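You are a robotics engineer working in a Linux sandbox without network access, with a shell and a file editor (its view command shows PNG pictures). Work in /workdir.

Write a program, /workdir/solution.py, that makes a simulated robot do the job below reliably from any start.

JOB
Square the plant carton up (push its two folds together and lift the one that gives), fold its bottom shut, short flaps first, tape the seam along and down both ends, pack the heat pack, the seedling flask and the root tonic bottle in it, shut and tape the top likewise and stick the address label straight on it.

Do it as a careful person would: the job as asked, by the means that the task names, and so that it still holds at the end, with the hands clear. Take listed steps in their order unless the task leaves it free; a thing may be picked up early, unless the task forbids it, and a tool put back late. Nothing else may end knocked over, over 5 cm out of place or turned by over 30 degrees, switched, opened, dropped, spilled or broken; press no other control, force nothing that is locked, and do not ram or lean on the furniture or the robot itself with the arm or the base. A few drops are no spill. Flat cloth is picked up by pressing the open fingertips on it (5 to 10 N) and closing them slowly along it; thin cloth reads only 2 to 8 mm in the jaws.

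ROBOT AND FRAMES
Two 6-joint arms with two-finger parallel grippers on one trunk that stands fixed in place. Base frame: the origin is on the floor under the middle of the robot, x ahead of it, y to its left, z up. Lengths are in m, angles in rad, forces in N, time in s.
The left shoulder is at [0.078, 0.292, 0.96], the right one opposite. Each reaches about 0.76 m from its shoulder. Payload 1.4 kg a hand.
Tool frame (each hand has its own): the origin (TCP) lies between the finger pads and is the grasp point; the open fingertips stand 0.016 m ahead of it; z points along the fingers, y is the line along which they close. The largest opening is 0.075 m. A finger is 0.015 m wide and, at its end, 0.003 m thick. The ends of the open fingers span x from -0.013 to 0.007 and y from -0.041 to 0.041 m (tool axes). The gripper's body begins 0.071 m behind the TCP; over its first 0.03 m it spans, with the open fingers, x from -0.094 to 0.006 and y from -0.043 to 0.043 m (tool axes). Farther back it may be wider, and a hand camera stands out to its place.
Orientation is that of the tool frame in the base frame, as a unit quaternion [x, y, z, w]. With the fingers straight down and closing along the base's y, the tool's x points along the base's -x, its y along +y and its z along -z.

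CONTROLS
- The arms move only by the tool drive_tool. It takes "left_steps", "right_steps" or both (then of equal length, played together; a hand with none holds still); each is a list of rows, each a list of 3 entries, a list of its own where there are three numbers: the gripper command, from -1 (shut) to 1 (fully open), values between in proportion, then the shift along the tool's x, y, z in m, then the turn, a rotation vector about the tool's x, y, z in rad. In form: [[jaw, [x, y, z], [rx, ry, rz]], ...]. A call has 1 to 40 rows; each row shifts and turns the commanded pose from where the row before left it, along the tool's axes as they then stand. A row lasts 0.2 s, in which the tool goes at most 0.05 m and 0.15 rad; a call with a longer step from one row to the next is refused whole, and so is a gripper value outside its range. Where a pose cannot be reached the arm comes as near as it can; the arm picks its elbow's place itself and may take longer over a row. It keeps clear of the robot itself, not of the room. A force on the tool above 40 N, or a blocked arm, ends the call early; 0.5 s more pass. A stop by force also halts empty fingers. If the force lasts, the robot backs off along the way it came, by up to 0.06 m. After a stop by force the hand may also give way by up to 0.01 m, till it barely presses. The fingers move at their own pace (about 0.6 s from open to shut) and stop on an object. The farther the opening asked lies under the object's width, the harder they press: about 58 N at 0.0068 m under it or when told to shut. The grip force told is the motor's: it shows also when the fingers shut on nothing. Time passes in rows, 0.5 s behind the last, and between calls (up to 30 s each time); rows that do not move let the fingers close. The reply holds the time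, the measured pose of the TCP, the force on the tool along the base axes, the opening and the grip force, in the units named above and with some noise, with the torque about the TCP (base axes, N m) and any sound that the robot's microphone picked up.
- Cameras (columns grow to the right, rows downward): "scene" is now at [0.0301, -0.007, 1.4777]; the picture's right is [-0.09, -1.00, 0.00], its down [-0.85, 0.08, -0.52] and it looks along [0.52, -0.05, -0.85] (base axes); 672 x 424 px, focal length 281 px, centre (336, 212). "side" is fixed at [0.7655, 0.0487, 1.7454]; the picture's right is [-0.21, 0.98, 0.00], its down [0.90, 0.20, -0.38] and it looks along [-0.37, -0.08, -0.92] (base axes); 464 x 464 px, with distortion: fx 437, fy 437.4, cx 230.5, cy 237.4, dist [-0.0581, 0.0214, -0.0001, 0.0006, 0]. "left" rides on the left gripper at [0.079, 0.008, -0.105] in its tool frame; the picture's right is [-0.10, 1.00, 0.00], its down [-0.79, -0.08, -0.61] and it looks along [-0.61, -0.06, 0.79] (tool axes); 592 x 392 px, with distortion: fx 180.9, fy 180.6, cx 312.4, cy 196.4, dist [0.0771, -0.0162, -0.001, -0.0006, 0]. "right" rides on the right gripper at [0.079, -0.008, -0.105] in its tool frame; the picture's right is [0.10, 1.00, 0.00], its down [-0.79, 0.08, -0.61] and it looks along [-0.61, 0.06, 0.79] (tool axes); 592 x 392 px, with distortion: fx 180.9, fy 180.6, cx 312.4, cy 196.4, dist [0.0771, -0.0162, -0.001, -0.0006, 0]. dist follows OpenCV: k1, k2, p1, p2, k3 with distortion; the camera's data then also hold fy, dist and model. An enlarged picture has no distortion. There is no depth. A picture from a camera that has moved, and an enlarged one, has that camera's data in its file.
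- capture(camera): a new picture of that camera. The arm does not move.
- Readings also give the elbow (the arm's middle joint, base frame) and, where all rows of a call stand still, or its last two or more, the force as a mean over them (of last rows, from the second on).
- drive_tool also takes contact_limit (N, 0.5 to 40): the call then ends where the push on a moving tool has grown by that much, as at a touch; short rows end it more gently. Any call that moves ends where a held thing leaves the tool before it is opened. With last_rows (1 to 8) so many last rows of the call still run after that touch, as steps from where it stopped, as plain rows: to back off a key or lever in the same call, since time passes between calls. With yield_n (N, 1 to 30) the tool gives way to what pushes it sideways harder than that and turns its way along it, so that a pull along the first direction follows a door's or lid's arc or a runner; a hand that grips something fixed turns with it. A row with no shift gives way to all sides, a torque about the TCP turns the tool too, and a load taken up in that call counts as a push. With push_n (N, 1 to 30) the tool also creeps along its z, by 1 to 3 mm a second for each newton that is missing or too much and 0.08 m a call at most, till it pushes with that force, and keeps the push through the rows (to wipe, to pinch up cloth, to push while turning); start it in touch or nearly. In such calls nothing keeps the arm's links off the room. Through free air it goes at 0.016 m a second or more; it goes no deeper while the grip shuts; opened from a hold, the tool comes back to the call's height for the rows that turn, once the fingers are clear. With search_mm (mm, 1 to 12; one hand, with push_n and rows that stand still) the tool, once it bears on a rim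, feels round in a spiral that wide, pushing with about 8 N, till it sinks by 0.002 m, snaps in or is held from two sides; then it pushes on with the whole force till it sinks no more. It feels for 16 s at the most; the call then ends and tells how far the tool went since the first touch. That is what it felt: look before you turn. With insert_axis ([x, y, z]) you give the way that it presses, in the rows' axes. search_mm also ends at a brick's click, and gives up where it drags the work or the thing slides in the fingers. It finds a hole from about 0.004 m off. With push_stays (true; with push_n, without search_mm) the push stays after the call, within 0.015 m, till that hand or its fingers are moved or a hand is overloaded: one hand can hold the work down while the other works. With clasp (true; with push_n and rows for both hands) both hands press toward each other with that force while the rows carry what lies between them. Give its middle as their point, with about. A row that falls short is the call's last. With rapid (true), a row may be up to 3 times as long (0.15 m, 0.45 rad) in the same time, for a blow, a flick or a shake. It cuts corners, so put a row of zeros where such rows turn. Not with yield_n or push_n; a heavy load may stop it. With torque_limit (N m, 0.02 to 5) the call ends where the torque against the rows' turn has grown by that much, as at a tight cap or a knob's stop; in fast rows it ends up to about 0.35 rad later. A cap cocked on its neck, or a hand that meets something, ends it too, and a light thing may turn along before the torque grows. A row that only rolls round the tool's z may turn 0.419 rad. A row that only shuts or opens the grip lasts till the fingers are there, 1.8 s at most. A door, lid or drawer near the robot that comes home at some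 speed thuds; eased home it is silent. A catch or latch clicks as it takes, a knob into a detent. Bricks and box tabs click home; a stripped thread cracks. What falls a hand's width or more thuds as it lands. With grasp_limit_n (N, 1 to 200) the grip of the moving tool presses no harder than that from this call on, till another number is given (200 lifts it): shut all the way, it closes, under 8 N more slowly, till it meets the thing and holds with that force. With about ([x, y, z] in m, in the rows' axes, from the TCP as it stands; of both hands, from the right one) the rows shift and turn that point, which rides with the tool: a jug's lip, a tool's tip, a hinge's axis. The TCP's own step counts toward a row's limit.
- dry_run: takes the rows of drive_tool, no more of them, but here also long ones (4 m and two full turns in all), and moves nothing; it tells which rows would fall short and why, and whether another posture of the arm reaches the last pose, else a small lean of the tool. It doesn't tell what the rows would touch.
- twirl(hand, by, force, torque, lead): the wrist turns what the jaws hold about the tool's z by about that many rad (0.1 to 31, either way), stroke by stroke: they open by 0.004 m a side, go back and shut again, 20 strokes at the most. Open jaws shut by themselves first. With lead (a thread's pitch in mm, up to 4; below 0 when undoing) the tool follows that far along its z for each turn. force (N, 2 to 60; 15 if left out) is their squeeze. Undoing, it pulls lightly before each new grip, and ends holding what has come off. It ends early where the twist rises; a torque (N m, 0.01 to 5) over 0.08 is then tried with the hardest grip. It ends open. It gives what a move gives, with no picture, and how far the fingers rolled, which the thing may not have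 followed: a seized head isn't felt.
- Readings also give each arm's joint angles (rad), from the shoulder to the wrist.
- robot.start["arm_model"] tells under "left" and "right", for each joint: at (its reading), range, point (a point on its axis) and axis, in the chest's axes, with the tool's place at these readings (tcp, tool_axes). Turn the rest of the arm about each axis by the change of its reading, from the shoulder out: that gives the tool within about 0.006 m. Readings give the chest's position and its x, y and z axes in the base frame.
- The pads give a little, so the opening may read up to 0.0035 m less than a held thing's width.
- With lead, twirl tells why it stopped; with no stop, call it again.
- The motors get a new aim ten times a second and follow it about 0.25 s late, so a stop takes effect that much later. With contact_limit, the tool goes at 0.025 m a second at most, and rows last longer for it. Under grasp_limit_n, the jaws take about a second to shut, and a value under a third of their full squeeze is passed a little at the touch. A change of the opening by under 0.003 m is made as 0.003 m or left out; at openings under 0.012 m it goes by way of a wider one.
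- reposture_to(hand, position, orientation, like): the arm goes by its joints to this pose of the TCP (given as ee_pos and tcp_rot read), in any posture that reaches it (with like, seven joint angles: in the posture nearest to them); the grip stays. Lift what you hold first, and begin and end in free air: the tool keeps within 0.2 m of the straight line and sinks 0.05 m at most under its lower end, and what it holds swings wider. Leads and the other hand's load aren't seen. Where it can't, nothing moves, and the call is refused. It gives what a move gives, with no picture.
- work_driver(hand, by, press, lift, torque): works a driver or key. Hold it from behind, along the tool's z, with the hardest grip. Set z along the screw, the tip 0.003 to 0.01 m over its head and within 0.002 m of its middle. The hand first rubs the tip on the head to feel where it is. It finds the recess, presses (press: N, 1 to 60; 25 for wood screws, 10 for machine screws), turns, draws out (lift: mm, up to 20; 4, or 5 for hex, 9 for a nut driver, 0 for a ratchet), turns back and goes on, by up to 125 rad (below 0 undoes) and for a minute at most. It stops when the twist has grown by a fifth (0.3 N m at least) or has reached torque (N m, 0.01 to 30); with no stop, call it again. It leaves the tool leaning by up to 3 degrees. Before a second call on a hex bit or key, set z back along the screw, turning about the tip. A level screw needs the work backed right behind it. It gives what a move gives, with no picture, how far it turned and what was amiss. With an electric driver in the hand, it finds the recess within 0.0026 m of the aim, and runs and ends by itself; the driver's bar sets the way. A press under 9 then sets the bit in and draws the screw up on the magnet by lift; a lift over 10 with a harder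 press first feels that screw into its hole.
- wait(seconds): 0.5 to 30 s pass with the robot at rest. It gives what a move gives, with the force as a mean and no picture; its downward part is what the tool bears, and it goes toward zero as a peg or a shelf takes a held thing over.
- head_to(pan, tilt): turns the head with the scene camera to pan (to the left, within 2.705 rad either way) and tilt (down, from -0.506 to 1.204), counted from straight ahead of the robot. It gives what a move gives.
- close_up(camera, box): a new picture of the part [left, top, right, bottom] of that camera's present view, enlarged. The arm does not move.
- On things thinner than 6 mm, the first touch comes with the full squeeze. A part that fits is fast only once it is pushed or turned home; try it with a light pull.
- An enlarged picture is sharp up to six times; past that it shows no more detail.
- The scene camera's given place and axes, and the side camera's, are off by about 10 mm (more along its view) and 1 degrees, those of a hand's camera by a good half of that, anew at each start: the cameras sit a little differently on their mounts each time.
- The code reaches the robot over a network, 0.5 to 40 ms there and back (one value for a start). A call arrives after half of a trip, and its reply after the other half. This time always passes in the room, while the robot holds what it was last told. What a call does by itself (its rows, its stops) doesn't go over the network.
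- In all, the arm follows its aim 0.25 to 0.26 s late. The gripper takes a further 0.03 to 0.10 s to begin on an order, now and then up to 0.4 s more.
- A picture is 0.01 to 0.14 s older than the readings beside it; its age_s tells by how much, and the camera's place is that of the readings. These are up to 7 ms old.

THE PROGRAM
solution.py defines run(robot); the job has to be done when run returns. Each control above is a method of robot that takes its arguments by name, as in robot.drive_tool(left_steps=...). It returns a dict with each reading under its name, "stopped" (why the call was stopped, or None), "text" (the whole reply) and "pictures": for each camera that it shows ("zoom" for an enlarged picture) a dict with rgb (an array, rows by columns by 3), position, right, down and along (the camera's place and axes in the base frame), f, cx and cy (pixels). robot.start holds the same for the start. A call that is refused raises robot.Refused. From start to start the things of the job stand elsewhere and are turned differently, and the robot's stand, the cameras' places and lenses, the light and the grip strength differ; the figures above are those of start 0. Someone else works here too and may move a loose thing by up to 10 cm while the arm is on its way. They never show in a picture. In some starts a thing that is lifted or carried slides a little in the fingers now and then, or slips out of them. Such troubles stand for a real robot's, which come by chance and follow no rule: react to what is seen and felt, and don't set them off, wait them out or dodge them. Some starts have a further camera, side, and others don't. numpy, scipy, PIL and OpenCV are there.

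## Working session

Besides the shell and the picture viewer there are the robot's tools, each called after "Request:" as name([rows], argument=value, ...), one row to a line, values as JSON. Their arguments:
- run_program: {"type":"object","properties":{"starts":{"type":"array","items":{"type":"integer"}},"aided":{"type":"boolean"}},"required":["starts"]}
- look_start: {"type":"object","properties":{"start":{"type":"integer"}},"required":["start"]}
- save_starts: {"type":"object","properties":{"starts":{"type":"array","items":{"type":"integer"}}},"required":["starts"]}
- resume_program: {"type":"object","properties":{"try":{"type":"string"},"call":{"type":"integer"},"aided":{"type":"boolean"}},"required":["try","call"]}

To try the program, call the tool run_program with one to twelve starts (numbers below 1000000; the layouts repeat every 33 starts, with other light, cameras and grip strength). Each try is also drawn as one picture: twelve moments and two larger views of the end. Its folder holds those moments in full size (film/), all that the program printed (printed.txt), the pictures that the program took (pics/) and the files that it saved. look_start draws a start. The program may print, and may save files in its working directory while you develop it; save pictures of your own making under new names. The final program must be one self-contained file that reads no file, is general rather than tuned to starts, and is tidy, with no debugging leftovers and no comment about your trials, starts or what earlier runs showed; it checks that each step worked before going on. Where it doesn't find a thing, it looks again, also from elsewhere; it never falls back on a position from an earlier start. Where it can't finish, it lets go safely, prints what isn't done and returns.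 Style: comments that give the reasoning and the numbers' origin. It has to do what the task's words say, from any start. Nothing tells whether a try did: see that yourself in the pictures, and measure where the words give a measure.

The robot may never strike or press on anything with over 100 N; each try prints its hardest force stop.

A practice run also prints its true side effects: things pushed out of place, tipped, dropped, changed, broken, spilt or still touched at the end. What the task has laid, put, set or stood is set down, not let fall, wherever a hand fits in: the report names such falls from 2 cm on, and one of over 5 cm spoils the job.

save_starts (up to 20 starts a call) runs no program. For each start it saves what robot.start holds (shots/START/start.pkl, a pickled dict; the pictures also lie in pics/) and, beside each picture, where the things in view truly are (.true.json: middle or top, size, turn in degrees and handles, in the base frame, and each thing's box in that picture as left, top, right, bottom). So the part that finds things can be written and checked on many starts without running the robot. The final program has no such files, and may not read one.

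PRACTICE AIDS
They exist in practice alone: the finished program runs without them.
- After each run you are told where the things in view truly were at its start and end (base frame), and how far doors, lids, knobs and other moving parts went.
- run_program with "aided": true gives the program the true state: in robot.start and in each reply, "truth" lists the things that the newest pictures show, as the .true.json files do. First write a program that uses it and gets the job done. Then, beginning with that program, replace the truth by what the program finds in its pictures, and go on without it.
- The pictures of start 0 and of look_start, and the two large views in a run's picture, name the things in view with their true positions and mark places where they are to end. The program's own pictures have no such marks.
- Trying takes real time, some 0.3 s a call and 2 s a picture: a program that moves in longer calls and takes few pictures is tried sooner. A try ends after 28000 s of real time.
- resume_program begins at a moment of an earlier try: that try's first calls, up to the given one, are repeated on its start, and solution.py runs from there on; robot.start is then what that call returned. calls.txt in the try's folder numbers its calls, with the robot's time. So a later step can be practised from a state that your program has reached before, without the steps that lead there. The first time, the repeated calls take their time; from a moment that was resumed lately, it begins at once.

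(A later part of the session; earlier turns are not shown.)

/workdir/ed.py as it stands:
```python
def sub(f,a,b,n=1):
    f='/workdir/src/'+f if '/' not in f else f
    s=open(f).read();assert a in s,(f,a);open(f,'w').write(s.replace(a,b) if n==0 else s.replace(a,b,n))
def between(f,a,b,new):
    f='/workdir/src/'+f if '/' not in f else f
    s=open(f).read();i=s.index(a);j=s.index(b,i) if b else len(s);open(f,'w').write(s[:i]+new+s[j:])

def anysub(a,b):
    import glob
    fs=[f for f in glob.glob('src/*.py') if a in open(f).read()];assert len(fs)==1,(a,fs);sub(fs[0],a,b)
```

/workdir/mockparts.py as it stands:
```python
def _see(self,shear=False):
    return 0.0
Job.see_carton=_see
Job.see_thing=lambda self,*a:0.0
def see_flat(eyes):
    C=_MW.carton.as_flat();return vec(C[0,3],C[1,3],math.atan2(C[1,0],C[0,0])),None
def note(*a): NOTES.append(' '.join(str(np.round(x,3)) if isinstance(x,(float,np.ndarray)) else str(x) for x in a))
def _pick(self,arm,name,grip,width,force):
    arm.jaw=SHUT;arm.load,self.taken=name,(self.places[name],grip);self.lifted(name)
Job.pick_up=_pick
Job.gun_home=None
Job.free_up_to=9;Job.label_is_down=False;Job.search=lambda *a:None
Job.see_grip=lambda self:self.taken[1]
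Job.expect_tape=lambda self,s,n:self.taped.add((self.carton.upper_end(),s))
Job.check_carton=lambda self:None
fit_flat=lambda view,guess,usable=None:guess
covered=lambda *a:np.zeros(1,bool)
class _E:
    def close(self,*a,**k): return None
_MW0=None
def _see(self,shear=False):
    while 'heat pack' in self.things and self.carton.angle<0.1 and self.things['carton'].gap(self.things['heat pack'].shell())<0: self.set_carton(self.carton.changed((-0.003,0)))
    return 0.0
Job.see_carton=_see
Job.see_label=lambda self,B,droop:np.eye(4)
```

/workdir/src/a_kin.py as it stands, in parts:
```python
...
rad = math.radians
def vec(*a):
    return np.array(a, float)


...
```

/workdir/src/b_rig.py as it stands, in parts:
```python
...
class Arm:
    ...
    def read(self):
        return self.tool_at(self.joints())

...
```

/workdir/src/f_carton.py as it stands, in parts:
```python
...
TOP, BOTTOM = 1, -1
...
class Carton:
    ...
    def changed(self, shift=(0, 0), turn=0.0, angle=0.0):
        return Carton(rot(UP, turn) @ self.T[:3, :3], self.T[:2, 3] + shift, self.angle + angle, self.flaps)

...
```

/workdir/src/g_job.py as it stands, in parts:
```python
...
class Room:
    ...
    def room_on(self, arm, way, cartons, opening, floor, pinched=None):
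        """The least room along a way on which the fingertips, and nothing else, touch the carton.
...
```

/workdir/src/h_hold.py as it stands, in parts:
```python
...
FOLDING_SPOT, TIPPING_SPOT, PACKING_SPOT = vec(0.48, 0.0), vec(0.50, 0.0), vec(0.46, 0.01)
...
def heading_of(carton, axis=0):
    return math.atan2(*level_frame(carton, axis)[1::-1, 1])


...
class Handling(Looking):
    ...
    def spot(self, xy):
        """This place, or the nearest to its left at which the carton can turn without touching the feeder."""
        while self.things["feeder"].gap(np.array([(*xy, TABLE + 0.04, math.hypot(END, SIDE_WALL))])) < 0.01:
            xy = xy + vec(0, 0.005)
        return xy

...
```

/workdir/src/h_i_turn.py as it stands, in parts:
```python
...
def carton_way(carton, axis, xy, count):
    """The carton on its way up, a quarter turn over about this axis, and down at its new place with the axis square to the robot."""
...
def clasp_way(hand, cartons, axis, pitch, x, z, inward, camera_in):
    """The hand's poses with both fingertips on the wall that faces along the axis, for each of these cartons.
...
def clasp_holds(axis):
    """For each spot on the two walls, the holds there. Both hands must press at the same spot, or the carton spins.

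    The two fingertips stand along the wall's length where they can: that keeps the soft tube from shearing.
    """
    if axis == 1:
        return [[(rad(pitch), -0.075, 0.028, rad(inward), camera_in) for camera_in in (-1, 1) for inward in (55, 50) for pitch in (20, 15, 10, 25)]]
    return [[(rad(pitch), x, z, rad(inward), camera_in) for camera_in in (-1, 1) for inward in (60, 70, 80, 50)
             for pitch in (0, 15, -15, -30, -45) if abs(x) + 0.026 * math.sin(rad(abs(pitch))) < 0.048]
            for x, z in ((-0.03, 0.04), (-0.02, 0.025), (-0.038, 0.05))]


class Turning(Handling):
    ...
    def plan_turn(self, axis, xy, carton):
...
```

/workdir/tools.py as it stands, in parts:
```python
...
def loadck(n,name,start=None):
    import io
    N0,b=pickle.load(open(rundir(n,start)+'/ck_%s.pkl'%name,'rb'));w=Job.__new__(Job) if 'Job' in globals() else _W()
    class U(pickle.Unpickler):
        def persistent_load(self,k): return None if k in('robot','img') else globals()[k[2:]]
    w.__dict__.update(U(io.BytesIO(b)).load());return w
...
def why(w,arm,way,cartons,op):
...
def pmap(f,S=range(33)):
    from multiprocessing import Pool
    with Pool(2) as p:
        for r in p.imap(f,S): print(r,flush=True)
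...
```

```bash
cd /workdir; cat src/g_job.py tools.py
```

```text
# ---------------------------------------------------------- moving about safely

class Room:
    """What stands where, and ways for the arms that keep off it."""

    def __init__(self, rig):
        self.rig = rig
        self.things, self.places = {}, {}       # the shapes to keep off, and the loose things' own frames
        self.held = {hand: np.zeros((0, 4)) for hand in HANDS}      # balls in the tool frame for what a hand carries

    def other(self, arm):
        return self.rig.right if arm is self.rig.left else self.rig.left

    def balls(self, arm, T=None, opening=None):
        T = arm.aim if T is None else T
        opening = max(arm.opening(), (arm.jaw + 1) / 2 * MAX_OPENING) if opening is None else opening
        return np.vstack([placed_balls(T, self.held[arm.hand]), body_balls(arm.hand, T, opening)])

    def beside(self, arm):
        """The other arm, both where it is and where it is told to be: the robot's own check goes by the latter."""
        other = self.other(arm)
        return np.vstack([self.balls(other), body_balls(other.hand, other.told, other.opening())])

    def hiding(self):
        return np.vstack([self.balls(arm, arm.read()) for arm in self.rig.arms])

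    def gaps(self, arm, T, skip=(), opening=None, beside=None):
        """The room (m) that the arm has at T: to its joints' ends, the robot's body, the other arm and each thing."""
        balls = self.balls(arm, T, opening)
        gaps = [arm.margin(T) / 8, own_gap(balls) - 0.015]
        if "arm" not in skip:
            gaps.append(balls_gap(balls, self.beside(arm) if beside is None else beside))
        if "table" not in skip:
            gaps.append((balls[:, 2] - balls[:, 3]).min() - TABLE)
        return vec(*gaps, *(t.gap(balls) for name, t in self.things.items() if name not in skip))

    def gap(self, *args):
        return self.gaps(*args).min()

    def travel(self, arm, T, skip=()):
        """Swing to T, by way of other poses if the direct way comes nearer to anything than its two ends do."""
        if arm.margin(T) < -0.02:
            raise Mishap("the %s arm cannot reach where it has to go" % arm.hand)
        start, beside, rng = arm.aim, self.beside(arm), np.random.default_rng(0)
        ends = np.minimum(self.gaps(arm, start, skip), self.gaps(arm, T, skip))
        need = np.minimum(ends - 0.003, np.r_[0.01, 0.015, 0.07 if arm.weight else 0.05, [0.03] * (len(ends) - 3)])
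        lifts = [vec(*d) for d in ((0, 0, 0.06), (0, 0, 0.12), (-0.04, 0, 0.2), (-0.04, 0.08 * SIDE[arm.hand], 0.06))]
        routes = [[]] + [[shifted(P, d)] for d in lifts for P in (T, start)]
        routes += [[shifted(start, a), shifted(T, b)] for a in lifts for b in lifts]
        routes += [[shifted(start, d), PARK[arm.hand], shifted(T, d)] for d in lifts]
        a, b = arm.solve(start)[0], arm.solve(T)[0]
        routes += [[arm.tool_at(q + rng.normal(0, 0.35, 6) - vec(0, 0.2, 0, 0, 0, 0)) for q in middles]
                   for middles in [[(a + b) / 2]] * 40 + [[a, b]] * 80]
        best, way = -1.0, None
        for ways in routes:
            if any(arm.margin(P) < 0.05 for P in ways):
                continue
            path, spare = sum((arm.arc(B, A) for A, B in zip([start] + ways, ways + [T])), []), 0.0
            for P in path:
                spare = min(spare, (self.gaps(arm, P, skip, None, beside) - need).min())
                if spare <= best:
                    break
            if spare > best:
                best, way = spare, path
            if best == 0:
                break
        if best < -0.015:
            raise Mishap("the %s arm finds no free way" % arm.hand)
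        self.rig.play({arm: way})

    def park(self, *arms):
        for arm in arms or self.rig.arms:
            if apart(arm.aim, PARK[arm.hand])[0] > 0.02:
                self.travel(arm, PARK[arm.hand])
            arm.confirm_told()

    def carton_room(self, states):
        """The least room between the carton, in these states, and the other things."""
        points = np.vstack([t.shell() for name, t in self.things.items() if name != "carton"] + [vec(9, 0, 0, 0)])
        return min(carton.hull().gap(points) for carton in states)

    def room_on(self, arm, way, cartons, opening, floor, pinched=None):
        """The least room along a way on which the fingertips, and nothing else, touch the carton.

        Near the tips the room is counted in proportion, as an angle. Gives up once it is under floor.
        """
        room = min(arm.margin(T) for T in way) / 8
        depth = (TIP - hand_balls(opening)[:, 2]) / 0.07
        for T, carton in zip(way, cartons):
            if room < floor:
                break
            balls = self.balls(arm, T, opening)[len(self.held[arm.hand]):]
            gaps = carton.gaps(balls)
            if pinched is not None:
                gaps[:FINGER_BALLS] = carton.gaps(balls[:FINGER_BALLS], pinched)
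            gaps[:len(depth)] = np.where(depth > 0.2, gaps[:len(depth)] / np.clip(depth, 0.2, 1), 1)
            room = min(room, gaps.min(), self.gap(arm, T, ("arm", "carton"), opening))
        return room

    def best_ways(self, options, cartons, openings, enough=0.02, pinched=None):
        """Of each arm's ways (a pose for each of these states of the carton) the one, or the pair, with most room.

        The options come in the order of preference. Returns the index for each arm, and the room.
        """
        ranked = []
        for arm, ways in options.items():
            rooms, opening = [], openings[arm]
            for way in ways:
                rooms.append(min(enough, self.room_on(arm, way, cartons, opening, max(rooms, default=-1) - 0.012, pinched)))
                if rooms.count(enough) == 12:
                    break
            ranked.append([(i, rooms[i], [self.balls(arm, T, opening) for T in ways[i]])
                           for i in sorted(range(len(rooms)), key=lambda i: -rooms[i])[:12]])
        if len(ranked) == 1:
            return ranked[0][0][:2]
        best = (None, None, -1.0)
        for i, room_i, balls_i in ranked[0]:
            for k, room_k, balls_k in ranked[1]:
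                if min(room_i, room_k) > best[2]:
                    room = min(room_i, room_k, min(map(balls_gap, balls_i, balls_k)) - 0.015)
                    best = max(best, (i, k, room), key=lambda b: b[2])
        return best
import json,glob,pickle,os,sys
TOLD=0.03
for _f in ("/tmp/a.png","/tmp/b.png"):
    if os.path.exists(_f): os.remove(_f)
for f in sorted(glob.glob('/workdir/src/[a-d]_*.py'))+sorted(glob.glob('/workdir/src/[e-y]_*.py')): exec(compile(open(f).read(),f,'exec'))
np.set_printoptions(precision=4,suppress=True,linewidth=170)
def lastrun(k=1): return sorted(glob.glob('/workdir/runs/*'),key=lambda s:int(s.split('/')[-1].split('_')[0]))[-k]
def rundir(n): return glob.glob('/workdir/runs/%03d_*'%n)[0]
def loadpic(f):
    d=json.load(open(f[:-4]+'.json')); d['rgb']=cv2.imread(f)[:,:,::-1].copy(); return d
def save(im,f='/tmp/a.png'): cv2.imwrite(f,im[:,:,::-1] if im.ndim==3 else im)
def ortho(v,x0,x1,y0,y1,z,res=0.0005,grid=0.05):
    xs=np.arange(x1,x0,-res);ys=np.arange(y1,y0,-res)
    P=np.stack(np.broadcast_arrays(xs[:,None],ys[None,:],z),-1)
    im=v.sample(v.rgb,P)
    if grid:
        for x in np.arange(math.ceil(x0/grid)*grid,x1,grid):
            r=int(round((x1-x)/res));cv2.line(im,(0,r),(im.shape[1],r),(0,255,255),1) if 0 else im.__setitem__((slice(r,r+1),slice(None,None,6)),(0,255,255));cv2.putText(im,'%.2f'%x,(0,r-2),0,0.4,(255,255,0),1)
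        for y in np.arange(math.ceil(y0/grid)*grid,y1,grid):
            c=int(round((y1-y)/res));im[::6,c:c+1]=(0,255,255);cv2.putText(im,'%.2f'%y,(c+2,12),0,0.4,(255,255,0),1)
    return im
def note(*a): print(*a)
def rundir(n,start=None): return glob.glob('/workdir/runs/%03d_start%s'%(n,'*' if start is None else start))[0]
def recpics(R):
    """records of a run with their pictures attached"""
    rec=pickle.load(open(R+'/rec.pkl','rb'));fs=sorted((f for f in glob.glob(R+'/pics/*.png') if not os.path.basename(f).startswith('000')),key=lambda f:int(os.path.basename(f).split('_')[0]))
    rs=[r for r in rec if r['pics']];fs=fs[len(fs)-len(rs):]
    for r,f in zip(rs,fs): r['file']=f
    return rs
def mpose(r,h): return pose(r['last'][h+'_ee_pos'],Rotation.from_quat(r['last'][h+'_tcp_rot']).as_matrix())
def truth0(start):
    th={}
    for f in glob.glob(f'/workdir/shots/{start}/pics/*.true.json'):
        for t in json.load(open(f))['things']: th[t['name']]=t
    return th
def true_flat(start):
    t=truth0(start)['plant carton inside'];yaw=rad(t['yaw']+90)
    return vec(*apply(flat_pose(*t['top'][:2],yaw),(0.0495,-0.075,0))[:2],yaw)

class _W: pass
def loadck(n,name,start=None):
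    import io
    N0,b=pickle.load(open(rundir(n,start)+'/ck_%s.pkl'%name,'rb'));w=Job.__new__(Job) if 'Job' in globals() else _W()
    class U(pickle.Unpickler):
        def persistent_load(self,k): return None if k in('robot','img') else globals()[k[2:]]
    w.__dict__.update(U(io.BytesIO(b)).load());return w
def recview(w,r):
    """calibrated View of a recorded picture"""
    w.rig.reply=r['last'];return w.eyes.placed(r['args']['camera'],loadpic(r['file']))
def planeview(v,M,a0,a1,b0,b1,z,res=0.00025,grid=0.01,lab=2):
    a=np.arange(a0,a1,res);b=np.arange(b0,b1,res)
    P=np.stack(np.broadcast_arrays(a[None,:],b[:,None],z),-1)
    im=v.sample(v.rgb,apply(M,P));k=int(round(grid/res))
    for i in range(0,len(a),k):
        im[::4,i]=(0,255,255)
        if i%(k*lab)==0: cv2.putText(im,'%d'%round(a[i]*1000),(i,10),0,0.35,(255,255,0))
    for i in range(0,len(b),k):
        im[i,::4]=(0,255,255)
        if i%(k*lab)==0: cv2.putText(im,'%d'%round(b[i]*1000),(0,i),0,0.35,(255,255,0))
    return im
def things0(start):
    t=truth0(start);out={}
    for k in ('heat pack','seedling flask','root tonic bottle','label feeder','address label','green tape gun'):
        if k in t: out[k]=Thing(flat_pose(*t[k]['centre'][:2],rad(t[k]['yaw']),t[k]['centre'][2]),np.array(t[k]['size'])/2,k[0] in 'sr')
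    return out
def job0(start):
    w=Job.__new__(Job);names={'heat pack':'heat pack','seedling flask':'flask','root tonic bottle':'bottle','label feeder':'feeder','address label':'label','green tape gun':'gun'}
    w.things={names[k]:t for k,t in things0(start).items()}
    l=w.things['label'];w.things['feeder']=Thing(pose(l.T[:3,3]*(1,1,0)+(0,0,0.7775),l.T[:3,:3])@pose((0,0.026,0)),(0.06,0.059,0.0375))
    return w
def offline(n,name,start=None):
    w=loadck(n,name,start);return w,w.rig.left,w.rig.right

import traceback
WARN={};NOTES=[]
def _warn(kind,v):
    fn=[f for f in traceback.extract_stack() if '/src/' in f.filename and '/b_rig' not in f.filename and '/g_job' not in f.filename]
    k=(fn[-1].name+':%d'%fn[-1].lineno if fn else '?',kind);WARN[k]=min(WARN.get(k,9),v)
def _setreply(rig):
    for a in rig.arms:
        T=fk(a.hand,a.solve(a.aim)[0]);rig.reply[a.hand+'_ee_pos']=T[:3,3];rig.reply[a.hand+'_tcp_rot']=Rotation.from_matrix(T[:3,:3]).as_quat()
        rig.reply[a.hand+'_opening']=max((a.jaw+1)/2*MAX_OPENING,0.022 if a.load else 0.003 if a.jaw>-1 else 0);rig.reply[a.hand+'_contact_force']=[0,0,0];rig.reply[a.hand+'_gripper_force']=10 if a.jaw>-1 else 0
def _mockplay(self,paths,pushes=None,**o):
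    w=self.job;n=max(len(p) for p in paths.values())
    for i in range(n):
        for a,p in paths.items():
            f=(pushes or {}).get(a);f=np.zeros(3) if f is None else np.asarray(f,float)
            a.push=f[i] if f.ndim==2 else a.push+(f-a.push)/(n-i)
            a.told=a.command(p[min(i,len(p)-1)],a.push)
        T={a:body_balls(a.hand,a.told,(a.jaw+1)/2*MAX_OPENING) for a in self.arms};g=balls_gap(*T.values())
        if g<TOLD: _warn("told arms",g)
        for a in paths:
            if own_gap(T[a])<0.01: _warn(a.hand+' told own',own_gap(T[a]))
            if ik(a.hand,a.told)[1]<0.01: _warn(a.hand+' told margin',ik(a.hand,a.told)[1])
            if apart(a.told,a.aim)[0]>0.12: _warn(a.hand+' told far',-apart(a.told,a.aim)[0])
        _setreply(self);B={a:w.balls(a) for a in self.arms}
        g=balls_gap(*B.values())
        if g<-0.004: _warn('arms',g)
        for a in paths:
            if a.margin(a.aim)<0.03: _warn(a.hand+' margin',a.margin(a.aim))
            if own_gap(B[a])<0.02: _warn(a.hand+' own',own_gap(B[a]))
            for k,t in w.things.items():
                if k!='carton' and t.gap(B[a])<0.003: _warn(a.hand+' '+k,t.gap(B[a]))
    self.rows+=n+3
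    return None
def warns():
    m={}
    for (fn,kind),v in WARN.items(): k=(fn.split(':')[0],kind);m[k]=min(m.get(k,9),v)
    return '; '.join('%s %s %.3f'%(*k,v) for k,v in m.items())
def why(w,arm,way,cartons,op):
    names=['joint','own','table']+[k for k in w.things if k!='carton'];out=[]
    depth=(TIP-hand_balls(op)[:,2])/0.07
    for T,c in zip(way,cartons):
        g=w.gaps(arm,T,('arm','carton'),op);cg=c.gaps(w.balls(arm,T,op)[len(w.held[arm.hand]):]);cg[:len(depth)]=np.where(depth>0.2,cg[:len(depth)]/np.clip(depth,0.2,1),1)
        q=arm.solve(T)[0];m=np.minimum(q-Q_LOW,Q_HIGH-q);n=names[g.argmin()]
        if n=='joint': n='q%d'%(m.argmin()+1) if m.min()/8<g.min()+1e-4 else 'reach'
        out.append('%s %.0f'%((n,g.min()*1000) if g.min()<cg.min() else ('c%d'%cg.argmin(),cg.min()*1000)))
    return ' | '.join(out)
def views(n,start):
    out={}
    for tag,d,t,h,T in pickle.load(open(rundir(n,start)+'/views.pkl','rb')):
        v=View.__new__(View);v.__dict__.update(d);v.truth=t;v.hiding=h;v.tools=T;out[tag]=v
    return out
def tile(ims,cols,W,f='/tmp/a.png'):
    ims=[cv2.resize(i if i.ndim==3 else np.dstack([i]*3),(W,W*i.shape[0]//i.shape[1]),interpolation=cv2.INTER_AREA) for i in ims];H=max(i.shape[0] for i in ims)
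    ims=[np.pad(i,((0,H-i.shape[0]),(0,0),(0,0))) for i in ims];ims+=[ims[0]*0]*(-len(ims)%cols)
    save(np.vstack([np.hstack(ims[i:i+cols]) for i in range(0,len(ims),cols)]),f)
def layout(start):
    f='/workdir/layouts.pkl';L=pickle.load(open(f,'rb')) if os.path.exists(f) else {}
    if start not in L:
        t=truth0(start);P={}
        for k,n in {'flask':'seedling flask','bottle':'root tonic bottle','heat pack':'heat pack','gun':'green tape gun','label':'address label'}.items():
            if n in t: o=t[n];P[k]=flat_pose(*(o['handles'][0] if k=='gun' else o['centre'])[:2],rad(o['yaw']+90*(k=='label')),FRAME_Z[k])
        if start==4: P['gun']=flat_pose(0.529,0.354,0,FRAME_Z['gun'])
        if start==32: P['gun']=flat_pose(0.503,0.422,0,FRAME_Z['gun'])
        e=round(find_table(View(pickle.load(open(f'/workdir/shots/{start}/start.pkl','rb'))['pictures']['scene']))[0]/0.05)*0.05
        L[start]=(P,e,round((P['gun'][1,3]+0.078-0.426)/0.05)*0.05+0.426,true_flat(start));pickle.dump(L,open(f,'wb'))
    return L[start]
def mock(start=None,w=None):
    Rig.play=_mockplay;Rig.call=lambda *a,**k:None
    if w is None:
        w=Job.__new__(Job);rig=Rig.__new__(Rig);rig.reply={}
        for h in HANDS: rig.reply.update({h+'_ee_pos':PARK[h][:3,3],h+'_tcp_rot':Rotation.from_matrix(PARK[h][:3,:3]).as_quat(),h+'_opening':0.075})
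        rig.left,rig.right=rig.arms=[Arm(rig,h) for h in HANDS];w.rig=rig;w.eyes=type("E",(),{"close":lambda *a,**k:None})();w.taped=set();Room.__init__(w,rig)
        P,e,b,flat=layout(start);w.set_table(e,b)
        for k,T in P.items(): w.put(k,T)
        w.set_carton(lying(flat_pose(*flat),FLAT_ANGLE))
    w.rig.job=w;w.rig.rows=0
    exec(open('/workdir/mockparts.py').read(),globals())
    globals()['_MW']=w;NOTES.clear();WARN.clear();return w
def draw(w,title='',S=400,extra=()):
    im=np.full((int(0.72*S),int(1.2*S),3),255,np.uint8)
    def uv(p): p=np.atleast_2d(p);return np.column_stack([(0.72-p[:,1])*S,(0.86-p[:,0])*S]).astype(np.int32)
    for x in (0.4,0.6,0.8): cv2.line(im,tuple(uv((x,0.8))[0]),tuple(uv((x,-0.8))[0]),(225,225,225))
    for y in (-0.2,0,0.2,0.4): cv2.line(im,tuple(uv((0,y))[0]),tuple(uv((1,y))[0]),(225,225,225))
    cv2.polylines(im,[uv([(w.table_edge,-0.6),(w.table_edge,w.bench_edge),(w.table_edge-0.105,w.bench_edge),(w.table_edge-0.105,0.8)])],False,(0,0,0))
    cv2.polylines(im,[uv([(w.table_edge+0.165,0.8),(w.table_edge+0.165,w.bench_edge+0.08),(0.9,w.bench_edge+0.08)])],False,(0,150,150))
    cv2.polylines(im,[uv([(w.table_edge+0.415,w.bench_edge-0.72),(w.table_edge+0.415,w.bench_edge-0.2)])],False,(150,150,0))
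    col={'flask':(120,120,255),'bottle':(90,40,0),'heat pack':(255,120,0),'feeder':(60,60,60),'label':(200,0,200),'carton':(210,170,110)}
    for k,t in list(w.things.items())+list(extra):
        if k=='carton': cv2.fillConvexPoly(im,cv2.convexHull(uv(w.carton.plates().reshape(-1,3))),col[k])
        elif k in col: cv2.fillConvexPoly(im,cv2.convexHull(uv(t.rim())),col[k]) if k not in('label',) else cv2.polylines(im,[cv2.convexHull(uv(t.rim()))],True,col[k])
    if 'gun' in w.places:
        for b in placed_balls(w.places['gun'],GUN_BALLS): cv2.circle(im,tuple(uv(b)[0]),int(b[3]*S),(0,150,0),-1)
    cv2.putText(im,title,(4,22),0,0.8,(255,0,0),2);cv2.rectangle(im,(0,0),im.shape[1::-1],(0,0,0));return im
def cached(s,n,fresh=False):
    """mock state before step n"""
    f='/tmp/st_%d_%d.pkl'%(s,n)
    if n==0: return mock(s)
    if os.path.exists(f) and not fresh: return mock(w=pickle.load(open(f,'rb')))
    w=cached(s,n-1,fresh);getattr(w,Job.STEPS[n-1])();w.look_round();pickle.dump(w,open(f,'wb'));return w
def pmap(f,S=range(33)):
    from multiprocessing import Pool
    with Pool(2) as p:
        for r in p.imap(f,S): print(r,flush=True)
def runviews(n,start):
    """(call, kind, view) of a run's pictures after calibration"""
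    R=rundir(n,start);w=loadck(n,'0',start);out=[]
    for r in recpics(R):
        if r['n']>44 and r['args']['camera']!='side':
            if r['name']=='capture': w.eyes.wide[r['args']['camera']]=View(loadpic(r['file']))
            v=recview(w,r);v.truth={t['name']:t for t in r['r'].get('truth',[])};out.append((r['n'],r['args']['camera'],v))
    return out
```

```bash
cd /workdir; cat > /tmp/t8.py <<'E'
exec(open('tools.py').read())
for s in (233,234,235,236,237,238,239):
    try: w=loadck(136,'8',s)
    except Exception as e: print(s,e);continue
    c=w.carton;print(s,c.T[:3,3],math.degrees(heading_of(c)),math.degrees(heading_of(c,1)),w.table_edge, np.degrees(c.flaps[TOP]).round(), np.degrees(c.flaps[BOTTOM]).round())
    if s in(233,236):
        states=carton_way(c,1,w.spot(TIPPING_SPOT),5)
        for arm in w.rig.arms:
            for hold in clasp_holds(1)[0][:16:3]:
                print(arm.hand,np.round([math.degrees(hold[0]),math.degrees(hold[3]),hold[4]]),why(w,arm,clasp_way(arm.hand,states,1,*hold),states,0.035))
E
python3 /tmp/t8.py; cat src/j_fold.py
```

```text
233 [0.4364 0.045  0.871 ] 24.7081688194767 114.70816881947671 0.25200000000000006 [0. 0. 0. 0.] [90. 90. 90. 90.]
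left [20. 55. -1.] q4 -4 | q3 1 | own 17 | q5 34 | q5 23 | q5 18 | q5 18
left [25. 55. -1.] q4 -7 | own -6 | q3 23 | q5 30 | q5 22 | q5 18 | q5 18
left [10. 50. -1.] q4 -39 | q4 -15 | own 3 | q5 42 | q5 27 | q5 19 | q5 19
left [15. 55.  1.] q4 -82 | q4 -49 | q3 29 | q5 29 | q5 21 | q6 14 | q6 14
left [20. 50.  1.] q4 -63 | q4 -28 | q6 27 | q5 27 | q5 20 | q6 15 | q6 15
left [25. 50.  1.] q4 -57 | q4 -26 | q6 20 | q5 24 | q5 20 | q6 17 | q6 17
right [20. 55. -1.] c16 26 | c16 26 | c28 43 | c28 53 | q5 32 | q5 22 | q5 22
right [25. 55. -1.] q6 25 | q6 25 | q5 40 | q5 49 | q5 30 | reach 14 | reach 20
right [10. 50. -1.] c16 16 | c16 16 | c16 29 | c28 50 | q5 36 | q5 23 | q5 23
right [15. 55.  1.] q5 42 | q5 42 | q5 47 | q6 19 | q6 2 | q6 7 | q6 7
right [20. 50.  1.] q5 41 | q5 41 | q5 38 | q6 13 | q6 -3 | q6 8 | q6 8
right [25. 50.  1.] q5 28 | q5 28 | q5 33 | q6 7 | q6 -7 | q6 10 | q6 10
234 [0.4351 0.0488 0.871 ] 24.994647717042117 114.99464771704214 0.3040000000000001 [0. 0. 0. 0.] [90. 90. 90. 90.]
235 [0.4371 0.0412 0.871 ] 21.556900946257173 111.55690094625719 0.34400000000000014 [0. 0. 0. 0.] [90. 90. 90. 90.]
236 [0.4395 0.045  0.871 ] 26.427042204869178 116.4270422048692 0.2920000000000001 [0. 0. 0. 0.] [90. 90. 90. 90.]
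left [20. 55. -1.] q4 2 | q3 6 | own 17 | q5 33 | q5 23 | q5 19 | q5 19
left [25. 55. -1.] q4 -0 | own -1 | own 24 | q5 30 | q5 22 | reach 15 | q5 18
left [10. 50. -1.] q4 -29 | q4 -8 | own 4 | q5 41 | q5 26 | q5 20 | q5 20
left [15. 55.  1.] q4 -65 | q4 -36 | q3 35 | q5 29 | q5 22 | q5 18 | q5 18
left [20. 50.  1.] q4 -48 | q4 -18 | q6 30 | q5 27 | q5 21 | q5 18 | q5 18
left [25. 50.  1.] q4 -43 | q4 -17 | q6 23 | q5 24 | q5 20 | q5 19 | q5 19
right [20. 55. -1.] c16 26 | c16 26 | c28 43 | c28 53 | q5 34 | q5 23 | q5 23
right [25. 55. -1.] q6 7 | q6 7 | q5 40 | q5 51 | q5 32 | q5 23 | q5 23
right [10. 50. -1.] c16 16 | c16 16 | c25 29 | c28 50 | q5 38 | q5 25 | q5 25
right [15. 55.  1.] feeder 30 | q5 40 | q5 47 | q6 24 | q6 6 | q6 11 | q6 11
right [20. 50.  1.] feeder 27 | q5 39 | q5 38 | q6 18 | q6 2 | q6 12 | q6 12
right [25. 50.  1.] feeder 21 | q5 28 | q5 33 | q6 12 | q6 -2 | q6 14 | q6 14
237 [0.4345 0.0469 0.871 ] 21.8433798438226 111.8433798438226 0.34000000000000014 [0. 0. 0. 0.] [90. 90. 90. 90.]
238 [0.4395 0.0475 0.871 ] 25.281126614607533 115.28112661460754 0.3000000000000001 [0. 0. 0. 0.] [90. 90. 90. 90.]
239 [0.4351 0.0456 0.871 ] 26.14056330730376 116.14056330730378 0.2960000000000001 [0. 0. 0. 0.] [90. 90. 90. 90.]


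# ---------------------------------------------------------- folding the flaps


def creasing_pose(hand, carton, lean, inward, up):
    """Fingers down astride a short wall, their middle this far inward and up from its rim; the hand leans back by lean."""
    s = SIDE[hand]
    return level_frame(carton) @ tip_pose(vec(-0.015, s * (END - BOARD / 2 - inward), HEIGHT / 2 - BOARD + up),
                                          rot(EY, -lean) @ rot(EX, -s * rad(8)) @ frame(-UP, EY))


class Folding(Squaring):
    """The flaps are worked so that the forces cancel, for the light carton slides or tips under a newton."""

    def right_carton(self, xy, heading):
        """From standing on an end wall: tip it over by the uppermost flap and let it down on its bottom.

        The flap bends along, which spares the wrist a third of the turn.
        """
        self.bring_carton(TIPPING_SPOT, math.pi / 2, 0.05, rad(25))
        carton, flap = self.carton, uppermost_flap(self.carton)
        axis, states = level_frame(carton, 1)[:3, 1], []
        for s in np.linspace(0, 1, 17):
            R = rot(UP, s * s * wrap(heading + math.pi / 2 - heading_of(carton, 1))) @ rot(axis, s * math.pi / 2)
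            states.append(Carton(R @ carton.T[:3, :3], carton.T[:2, 3] + s * (np.asarray(xy) - carton.T[:2, 3]), carton.angle, carton.flaps))
            states[-1].flaps[TOP][flap] = rad(24) * s
        _, arm, way = self.plan_pinch(flap, TOP, states, 0.02)
        upright = with_flaps(states[-1], [flap], rad(5))
        self.pinch_flap(arm, way[0], flap, TOP)
        self.set_carton(carton, upright, with_flaps(upright, [flap], rad(30)))      # if the flap slips out, it stays bent
        self.rig.play({arm: way[1:9]})
        if DEBUG: DEBUG("half")
        self.rig.play({arm: through(arm.aim, way[9:], 0.015)})
        if DEBUG: DEBUG("down")
        if not arm.is_squeezing():
            raise Mishap("the flap has slipped from the jaws")
        self.leave_flap(arm, upright, flap)

    def open_short_flaps(self):
        """A short flap that leans in is in the way of packing. Bent back by as much, it comes to rest about upright."""
        for flap in SHORT_FLAPS:
            if (now := self.carton.flaps[TOP][flap]) > rad(15):
                states = [with_flaps(self.carton, [flap], angle) for angle in np.linspace(now, rad(-16), 9)]
                _, arm, way = self.plan_pinch(flap, TOP, states, 0.02)
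                self.pinch_flap(arm, way[0], flap, TOP)
                arm.move(*way[1:], push=-3 * UP)
                self.rig.call("wait", seconds=SET_TIME)
                arm.move(*way[-2:4:-1])
                self.leave_flap(arm, states[5], flap)
                self.look_round()

    def crease_long_flap(self, flap, places, goal=None):
        """Pinch the flap and roll it about its crease, pressing down so that the carton does not roll along.

        That is done at the first of these places that leaves the wrist room; then the carton is slid on to its goal.
        """
        best, now = (-1.0,), self.carton.flaps[self.carton.upper_end()][flap]
        angles = [*np.linspace(now, rad(73), 13)[1:], *np.radians((65, 57, 49, 42))]        # it springs back by two fifths
        for place in places:
            states = [self.carton] + slid(self.carton, *place, 8)
            states += [with_flaps(states[-1], [flap], angle) for angle in angles]
            states += slid(states[-1], *(goal or place), 8)
            best = max(best, (*self.plan_pinch(flap, self.carton.upper_end(), states, 0.015), states), key=lambda b: b[0])
            note("crease", place, best[0])
            if best[0] > 0.013:
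                break
        _, arm, way, states = best
        self.pinch_flap(arm, way[0], flap, self.carton.upper_end())
        arm.move(*way[1:9], step=0.012, turn=0.06)
        arm.move(arm.aim, push=-3 * UP)
        self.rig.play({arm: way[9:21]}, {arm: arm.push})
        note("rolled", apart(arm.read(), arm.aim))
        if apart(arm.read(), arm.aim)[0] > 0.018:
            back = 9 + np.argmin(np.abs(np.array(angles[:12]) - rad(25)))
            arm.move(*way[19:back - 1:-1])
            self.leave_flap(arm, states[back], flap, 0.03)
            raise Mishap("the hand was held up as it folded the flap")
        self.rig.call("wait", seconds=SET_TIME)
        if DEBUG: DEBUG("bent")
        arm.move(*way[21:25])
        arm.move(*way[25:], step=0.012, turn=0.06)
        arm.settle(0.002, 2)
        if DEBUG: DEBUG("back")
        self.leave_flap(arm, states[-1], flap, 0.02)

    def crease_far_flap(self):
        here, flap = self.carton.T[:2, 3], max(LONG_FLAPS, key=lambda flap: flap_frame(self.carton, flap, self.carton.upper_end())[0, 3])
        self.crease_long_flap(flap, [(here + d, rad(a)) for d in (vec(0, 0), vec(-0.02, 0)) for a in (90, 100, 80)])

    def crease_near_flap(self):
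        flap = min(LONG_FLAPS, key=lambda flap: self.carton.flaps[self.carton.upper_end()][flap])
        self.crease_long_flap(flap, [(self.spot(vec(x, 0.01)), rad(a)) for x in (0.46, 0.48, 0.50) for a in (60, 52, 68)],
                              (self.taping_spot(), TAPING_HEADING))

    def bring_carton(self, xy, heading, distance, angle):
        """Slide it, unless it stands within this distance and angle of the place."""
        xy = self.spot(xy)
        for _ in range(3):
            turn = wrap(2 * (heading_of(self.carton, level_axis(self.carton)) - heading)) / 2
            if np.linalg.norm(self.carton.T[:2, 3] - xy) < distance and abs(turn) < angle:
                return
            self.slide_carton(xy, heading)
            self.look_round()

    def fold_short_flaps(self):
        """Fold both short flaps in, and pinch each against its wall so that it stays down."""
        self.bring_carton(FOLDING_SPOT, math.pi / 2, 0.025, rad(10))
        arms, wide, narrow = self.rig.arms, 0.05, 0.018
        way = ((-0.045, 0.04), (wide / 2 - 0.006, 0.04), (wide / 2 - 0.006, -0.035), (narrow / 2 - 0.006, -0.035))
        leans = {arm: next((lean for lean in np.radians((17, 22, 27)) if
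                            min(arm.margin(creasing_pose(arm.hand, self.carton, lean, *p)) for p in way) > 0.08), rad(32)) for arm in arms}

        def go(step, gap, force=0.0, pace=0.01):
            for arm in arms:
                arm.jaw = jaw_for(gap)
            self.rig.move_both(*(creasing_pose(arm.hand, self.carton, leans[arm], *way[step]) for arm in arms), step=pace,
                               pushes=[-force * UP] * 2)

        for arm in arms:
            arm.jaw, arm.push_at = jaw_for(wide), TIP_MIDDLE
            self.travel(arm, creasing_pose(arm.hand, self.carton, leans[arm], *way[0]))
            arm.settle(0.002)
        self.check_carton()
        go(1, wide)
        go(2, wide, 2)
        go(3, narrow, 1, 0.006)
        self.rig.call("wait", seconds=SET_TIME)
        if DEBUG: DEBUG("pinched")
        go(2, wide)
        go(1, wide, pace=0.02)
        self.set_carton(with_flaps(self.carton, SHORT_FLAPS, math.pi / 2))
```

```bash
cd /workdir; cat > /tmp/t8.py <<'E'
exec(open('tools.py').read())
import itertools,time
w=loadck(136,'8',235);c0=w.carton
def at(x,y,h): return c0.changed(vec(x,y)-c0.T[:2,3],rad(h)-heading_of(c0))
def f(sp):
    x,z=sp;out=[]
    for c in (at(0.435,0.045,21),at(0.435,0.045,27)):
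        states=carton_way(c,1,w.spot(TIPPING_SPOT),5)
        holds=[(rad(p),x,z,rad(i),cam) for cam in(-1,1) for i in (45,55,65,75) for p in (0,10,20,30,40)]
        r={}
        for arm in w.rig.arms:
            rs=[w.room_on(arm,clasp_way(arm.hand,states,1,*h),states,0.035,-0.01) for h in holds];k=int(np.argmax(rs));h=holds[k]
            out.append('%s %.0f (p%.0f i%.0f c%d)'%(arm.hand[0],rs[k]*1000,math.degrees(h[0]),math.degrees(h[3]),h[4]))
    return str(sp)+' '+'; '.join(out)
pmap(f,list(itertools.product((-0.075,-0.06,-0.045,-0.03,-0.015),(0.028,0.01,-0.01))))
E
time python3 /tmp/t8.py
```

```text
(-0.075, 0.028) l -14 (p30 i45 c-1); r 19 (p10 i65 c-1); l -4 (p20 i45 c-1); r 19 (p10 i55 c-1)
(-0.075, 0.01) l -24 (p40 i45 c-1); r 19 (p10 i65 c-1); l -27 (p20 i45 c-1); r 19 (p10 i55 c-1)
(-0.075, -0.01) l -54 (p40 i45 c-1); r 18 (p20 i45 c-1); l -48 (p10 i45 c-1); r 18 (p20 i45 c-1)
(-0.06, 0.028) l -5 (p30 i45 c-1); r 19 (p0 i65 c1); l -6 (p20 i45 c-1); r 19 (p10 i55 c-1)
(-0.06, 0.01) l -16 (p40 i45 c-1); r 19 (p10 i65 c-1); l -24 (p40 i45 c-1); r 19 (p10 i55 c-1)
(-0.06, -0.01) l -43 (p40 i45 c-1); r 18 (p20 i45 c-1); l -50 (p20 i45 c-1); r 19 (p10 i55 c-1)
(-0.045, 0.028) l -1 (p30 i45 c-1); r 19 (p0 i65 c1); l -4 (p30 i45 c-1); r 19 (p0 i55 c1)
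(-0.045, 0.01) l -8 (p40 i45 c-1); r 19 (p10 i65 c-1); l -18 (p40 i45 c-1); r 19 (p10 i55 c-1)
(-0.045, -0.01) l -33 (p40 i45 c-1); r 19 (p10 i65 c-1); l -44 (p40 i45 c-1); r 18 (p10 i55 c-1)
(-0.03, 0.028) l 4 (p30 i45 c-1); r 19 (p10 i65 c-1); l -1 (p30 i45 c-1); r 18 (p10 i65 c-1)
(-0.03, 0.01) l -1 (p40 i45 c-1); r 19 (p10 i65 c-1); l -12 (p40 i45 c-1); r 18 (p10 i65 c-1)
(-0.03, -0.01) l -23 (p40 i45 c-1); r 19 (p10 i65 c-1); l -36 (p40 i45 c-1); r 18 (p10 i65 c-1)
(-0.015, 0.028) l 9 (p30 i45 c-1); r 19 (p10 i65 c-1); l 2 (p30 i45 c-1); r 19 (p10 i65 c-1)
(-0.015, 0.01) l 5 (p40 i45 c-1); r 19 (p10 i65 c-1); l -7 (p40 i45 c-1); r 19 (p10 i65 c-1)
(-0.015, -0.01) l -15 (p40 i45 c-1); r 19 (p10 i65 c-1); l -29 (p40 i45 c-1); r 19 (p10 i65 c-1)
real	0m6.055s
user	0m11.149s
sys	0m0.060s
```

```bash
cd /workdir; cat > /tmp/t8.py <<'E'
exec(open('tools.py').read())
import itertools,time
w=loadck(136,'8',235);c0=w.carton
def at(x,y,h): return c0.changed(vec(x,y)-c0.T[:2,3],rad(h)-heading_of(c0))
arm=w.rig.left
def f(sp):
    x,z=sp;out=[]
    for c in (at(0.435,0.045,21),at(0.435,0.045,27),at(0.435,0.045,33)):
        states=carton_way(c,1,w.spot(TIPPING_SPOT),5)
        holds=[(rad(p),x,z,rad(i),cam) for cam in(-1,) for i in (45,) for p in (15,18,20,23,26,30,35,40,50)]
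        rs=[w.room_on(arm,clasp_way(arm.hand,states,1,*h),states,0.035,-0.01) for h in holds];k=int(np.argmax(rs));h=holds[k]
        out.append('%.0f (p%.0f) %s'%(rs[k]*1000,math.degrees(h[0]),why(w,arm,clasp_way(arm.hand,states,1,*h),states,0.035)))
    return str(sp)+' '+'\n      '.join(out)
pmap(f,list(itertools.product((-0.075,-0.04,0,0.03,0.06),(0.028,0.034))))
E
time python3 /tmp/t8.py; sed -n 1,60p src/a_kin.py
```

```text
(-0.075, 0.028) -6 (p15) q4 -6 | c19 8 | own 11 | q5 42 | q5 29 | q5 23 | q5 23
      7 (p15) c22 8 | c22 8 | own 7 | q5 42 | q5 29 | q5 23 | q5 23
      9 (p20) q4 12 | q3 19 | own 9 | q5 38 | q5 27 | q5 22 | q5 22
(-0.075, 0.034) 2 (p15) q4 2 | c19 8 | own 13 | q5 42 | q5 29 | q5 22 | q5 22
      10 (p18) q4 10 | q3 13 | own 13 | q5 39 | q5 28 | q5 22 | q5 22
      12 (p23) q3 12 | q3 13 | own 15 | q5 36 | q5 26 | q5 22 | q5 22
(-0.04, 0.028) 7 (p35) q3 7 | q3 9 | c40 49 | q5 29 | q5 24 | reach 8 | reach 12
      3 (p15) c31 3 | c31 3 | q3 27 | q5 41 | q5 29 | q5 23 | q5 23
      11 (p18) q4 11 | c31 15 | q3 26 | q5 38 | q5 28 | q5 22 | q5 22
(-0.04, 0.034) 5 (p30) q3 5 | own 5 | c40 47 | q5 31 | q5 25 | reach 19 | q5 22
      5 (p18) q4 5 | q3 14 | q3 31 | q5 38 | q5 28 | q5 22 | q5 22
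      15 (p18) c31 15 | c31 15 | q3 28 | q5 38 | q5 28 | q5 22 | q5 22
(0, 0.028) 15 (p35) q4 21 | q3 24 | c61 45 | q5 29 | q5 23 | reach 15 | reach 17
      12 (p35) q4 12 | q3 17 | c61 45 | q5 29 | q5 23 | reach 15 | reach 17
      7 (p35) q4 7 | q3 14 | c61 45 | q5 29 | q5 23 | reach 15 | reach 17
(0, 0.034) 19 (p30) q3 19 | q3 21 | c61 42 | q5 31 | q5 24 | q5 22 | q5 22
      13 (p30) q4 13 | q3 16 | c61 42 | q5 31 | q5 24 | q5 22 | q5 22
      10 (p30) q4 10 | q3 14 | c61 42 | q5 31 | q5 24 | q5 22 | q5 22
(0.03, 0.028) 13 (p35) q4 31 | q3 36 | c61 45 | q5 28 | q5 23 | reach 18 | table 13
      13 (p35) q4 20 | q3 28 | c61 45 | q5 28 | q5 23 | reach 18 | table 13
      13 (p35) q4 13 | q3 21 | c61 45 | q5 28 | q5 23 | reach 18 | table 13
(0.03, 0.034) 10 (p35) q3 35 | q3 37 | c61 45 | q5 28 | q5 23 | reach 10 | reach 10
      10 (p35) q4 26 | q3 28 | c61 45 | q5 28 | q5 23 | reach 10 | reach 10
      10 (p35) q4 20 | q3 22 | c61 45 | q5 28 | q5 23 | reach 10 | reach 10
(0.06, 0.028) -11 (p15) c76 0 | c76 0 | c61 26 | q5 38 | q5 28 | table -11 | table -31
      -11 (p15) c76 0 | c76 0 | c56 26 | q5 38 | q5 28 | table -11 | table -31
      -11 (p15) c76 0 | c76 0 | c61 26 | q5 38 | q5 28 | table -11 | table -31
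(0.06, 0.034) -11 (p15) c76 0 | c76 0 | c61 26 | q5 38 | q5 28 | table -11 | table -31
      -11 (p15) c76 0 | c76 0 | c56 26 | q5 38 | q5 28 | table -11 | table -31
      -11 (p15) c76 0 | c76 0 | c61 26 | q5 38 | q5 28 | table -11 | table -31
import copy
import math
import re
from functools import partial
from itertools import product

import numpy as np
import cv2
from scipy.spatial.transform import Rotation

# ------------------------------------------------------------------ geometry

UP = np.array([0.0, 0.0, 1.0])
EX = np.array([1.0, 0.0, 0.0])
EY = np.array([0.0, 1.0, 0.0])
rad = math.radians


def vec(*a):
    return np.array(a, float)


def unit(v):
    v = np.asarray(v, float)
    return v / np.linalg.norm(v)


def rot(axis, angle):
    return cv2.Rodrigues(unit(axis) * angle)[0]


def rotvec(R):
    return Rotation.from_matrix(R).as_rotvec()


def wrap(a):
    return (a + math.pi) % (2 * math.pi) - math.pi


def pose(p=0.0, R=np.eye(3)):
    T = np.eye(4)
    T[:3, :3] = R
    T[:3, 3] = p
    return T


def inv(T):
    return pose(-T[:3, :3].T @ T[:3, 3], T[:3, :3].T)


def apply(T, p):
    return np.asarray(p, float) @ T[:3, :3].T + T[:3, 3]


def shifted(T, d):
    return pose(T[:3, 3] + d, T[:3, :3])


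def turned(T, point, axis, angle):
    """T turned about the line through point along axis."""
real	0m1.801s
user	0m3.256s
sys	0m0.076s
```

```bash
cd /workdir; python3 - <<'E'
exec(open('ed.py').read())
sub('h_i_turn.py','''        return [[(rad(pitch), -0.075, 0.028, rad(inward), camera_in) for camera_in in (-1, 1) for inward in (55, 50) for pitch in (20, 15, 10, 25)]]
''','''        return [[(rad(pitch), x, 0.03, rad(55), camera_in) for camera_in in (-1, 1) for pitch in (20, 25, 30, 35, 15, 10)] for x in (0, -0.075, -0.04)]
''')
E
cat > /tmp/t8.py <<'E'
exec(open('tools.py').read())
def note(*a): pass
def f(a):
    w=loadck(*a);c=w.carton;r,h=w.plan_turn(1,w.spot(TIPPING_SPOT),c)
    return a,c.T[:2,3].round(3),round(math.degrees(heading_of(c))),round(r,4),[(round(math.degrees(x[0])),x[1],x[4]) for x in h]
L=[(int(p.split('/')[-2][:3]),'8',int(p.split('/')[-2].split('start')[1])) for p in sorted(glob.glob('runs/12[89]_*/ck_8.pkl')+glob.glob('runs/13*/ck_8.pkl'))]
pmap(f,L)
E
python3 /tmp/t8.py; ./md 136 235 8 2 "clasped mid turned"
```

```text
((128, '8', 200), array([0.434, 0.031]), 30, np.float64(0.0124), [(20, -0.075, -1), (15, -0.075, -1)])
((128, '8', 202), array([0.445, 0.033]), 27, np.float64(0.0105), [(35, 0, -1), (20, 0, -1)])
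((128, '8', 212), array([0.438, 0.045]), 29, np.float64(0.0136), [(30, 0, -1), (10, 0, 1)])
((128, '8', 218), array([0.435, 0.029]), 31, 0.015, [(20, -0.075, -1), (10, -0.075, -1)])
((128, '8', 220), array([0.433, 0.036]), 30, np.float64(0.012), [(20, -0.075, -1), (15, -0.075, -1)])
((128, '8', 226), array([0.455, 0.026]), 28, 0.015, [(20, -0.075, -1), (15, -0.075, -1)])
((128, '8', 227), array([0.44 , 0.028]), 31, np.float64(0.0124), [(20, -0.075, -1), (10, -0.075, -1)])
((128, '8', 230), array([0.438, 0.03 ]), 29, np.float64(0.0105), [(30, 0, -1), (20, 0, -1)])
((131, '8', 216), array([0.437, 0.041]), 33, np.float64(0.0064), [(20, -0.075, -1), (10, -0.075, -1)])
((133, '8', 207), array([0.444, 0.048]), 30, np.float64(0.004), [(20, -0.075, -1), (20, -0.075, -1)])
((136, '8', 232), array([0.432, 0.051]), 26, np.float64(0.0128), [(25, 0, -1), (25, 0, -1)])
((136, '8', 233), array([0.436, 0.045]), 25, np.float64(0.005), [(35, 0, -1), (10, 0, -1)])
((136, '8', 234), array([0.435, 0.049]), 25, np.float64(0.0126), [(25, 0, -1), (25, 0, -1)])
((136, '8', 235), array([0.437, 0.041]), 22, 0.015, [(30, 0, -1), (25, 0, -1)])
((136, '8', 236), array([0.44 , 0.045]), 26, np.float64(0.0046), [(20, -0.075, -1), (20, -0.075, -1)])
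((136, '8', 237), array([0.434, 0.047]), 22, 0.0036, [(30, -0.04, -1), (30, -0.04, -1)])
((136, '8', 238), array([0.44 , 0.047]), 25, np.float64(0.0142), [(30, 0, -1), (25, 0, -1)])
((136, '8', 239), array([0.435, 0.046]), 26, np.float64(0.0011), [(20, -0.075, -1), (20, -0.075, -1)])
((136, '8', 240), array([0.429, 0.051]), 29, np.float64(0.0015), [(20, -0.075, -1), (20, -0.075, -1)])
((136, '8', 241), array([0.438, 0.05 ]), 25, np.float64(0.0042), [(25, -0.04, -1), (30, -0.04, -1)])
resume try runs/136_start235 call 446
```

```bash
cd /workdir; cat > /tmp/t8b.py <<'E'
exec(open('tools.py').read())
def note(*a): pass
for s in (233,237,239,240,241):
    w=loadck(136,'8',s);c=w.carton;states=carton_way(c,1,w.spot(TIPPING_SPOT),5);print(s,w.spot(TIPPING_SPOT),c.flaps[BOTTOM].round(2),math.degrees(c.angle))
    for arm in w.rig.arms:
        for p in (25,30,35):
            print('  ',arm.hand,p,why(w,arm,clasp_way(arm.hand,states,1,rad(p),0,0.03,rad(55),-1),states,0.035))
E
python3 /tmp/t8b.py
```

```text
233 [0.5 0. ] [1.57 1.57 1.57 1.57] 90.0
   left 25 q4 8 | q3 12 | c61 39 | q5 29 | q5 21 | q5 18 | q5 18
   left 30 q3 12 | q3 14 | c61 42 | q5 27 | q5 20 | q5 18 | q5 18
   left 35 q3 14 | q3 17 | c61 45 | q5 25 | q5 19 | reach 15 | reach 17
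   right 25 c66 24 | c66 24 | c71 39 | q5 45 | q5 29 | feeder -10 | feeder -10
   right 30 q6 16 | q6 16 | q5 35 | q5 42 | q5 28 | feeder -13 | feeder -14
   right 35 q6 -5 | q6 -5 | q5 31 | q5 39 | q5 26 | q4 -11 | feeder -17
237 [0.5 0. ] [1.57 1.57 1.57 1.57] 88.63567213622566
   left 25 q4 11 | q3 17 | c56 39 | q5 34 | q5 27 | q5 23 | q5 23
   left 30 q3 18 | q3 20 | c61 42 | q5 32 | q5 26 | reach 21 | q5 23
   left 35 q3 21 | q3 23 | c61 45 | q5 30 | q5 25 | reach 2 | reach 4
   right 25 c71 24 | c71 24 | c71 39 | q5 41 | q5 25 | label -19 | feeder -38
   right 30 q5 29 | q5 29 | q5 33 | q5 38 | q5 23 | label -15 | feeder -34
   right 35 q6 21 | q6 21 | q5 29 | q5 35 | q5 22 | label -10 | feeder -30
239 [0.5 0. ] [1.57 1.57 1.57 1.57] 90.0
   left 25 q4 8 | q3 15 | c61 39 | q5 26 | q5 19 | q5 16 | q5 16
   left 30 q4 14 | q3 17 | c61 42 | q5 24 | q5 18 | q5 16 | q5 16
   left 35 q3 17 | q3 19 | c61 45 | q5 22 | q5 17 | reach 4 | reach 7
   right 25 c66 24 | c66 24 | q5 36 | q5 42 | q5 27 | label -21 | feeder -35
   right 30 q6 0 | q6 0 | q5 31 | q5 39 | q5 25 | label -17 | feeder -31
   right 35 q6 -24 | q6 -24 | q5 28 | q5 37 | q5 24 | label -12 | feeder -27
240 [0.5   0.035] [1.57 1.57 1.57 1.57] 90.0
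   left 25 q4 2 | q3 11 | c61 39 | q5 27 | q5 20 | reach 14 | reach 16
   left 30 q4 7 | q3 12 | c61 42 | q5 25 | q5 20 | q4 -15 | q4 -7
   left 35 q3 12 | q3 14 | c61 45 | q5 23 | q5 20 | q4 -38 | q4 -33
   right 25 q6 8 | q6 8 | c71 39 | c66 49 | q5 38 | label -21 | feeder -40
   right 30 q6 -20 | q6 -20 | q5 38 | c71 50 | q5 36 | label -17 | feeder -36
   right 35 q6 -48 | q6 -48 | q5 34 | q5 48 | q5 35 | label -12 | feeder -32
241 [0.5 0. ] [1.57 1.57 1.57 1.57] 89.27851205519121
   left 25 q4 14 | q3 20 | c56 39 | q5 32 | q5 25 | q5 21 | q5 21
   left 30 q4 20 | q3 23 | c61 42 | q5 30 | q5 24 | reach 14 | reach 17
   left 35 q3 23 | q3 25 | c61 45 | q5 28 | q5 23 | reach -5 | reach -3
   right 25 c66 24 | c66 24 | c71 39 | q5 46 | q5 30 | label -20 | feeder -39
   right 30 q6 16 | q6 16 | q5 36 | q5 43 | q5 29 | label -16 | feeder -35
   right 35 q6 -5 | q6 -5 | q5 32 | q5 40 | q5 27 | label -11 | feeder -31
```

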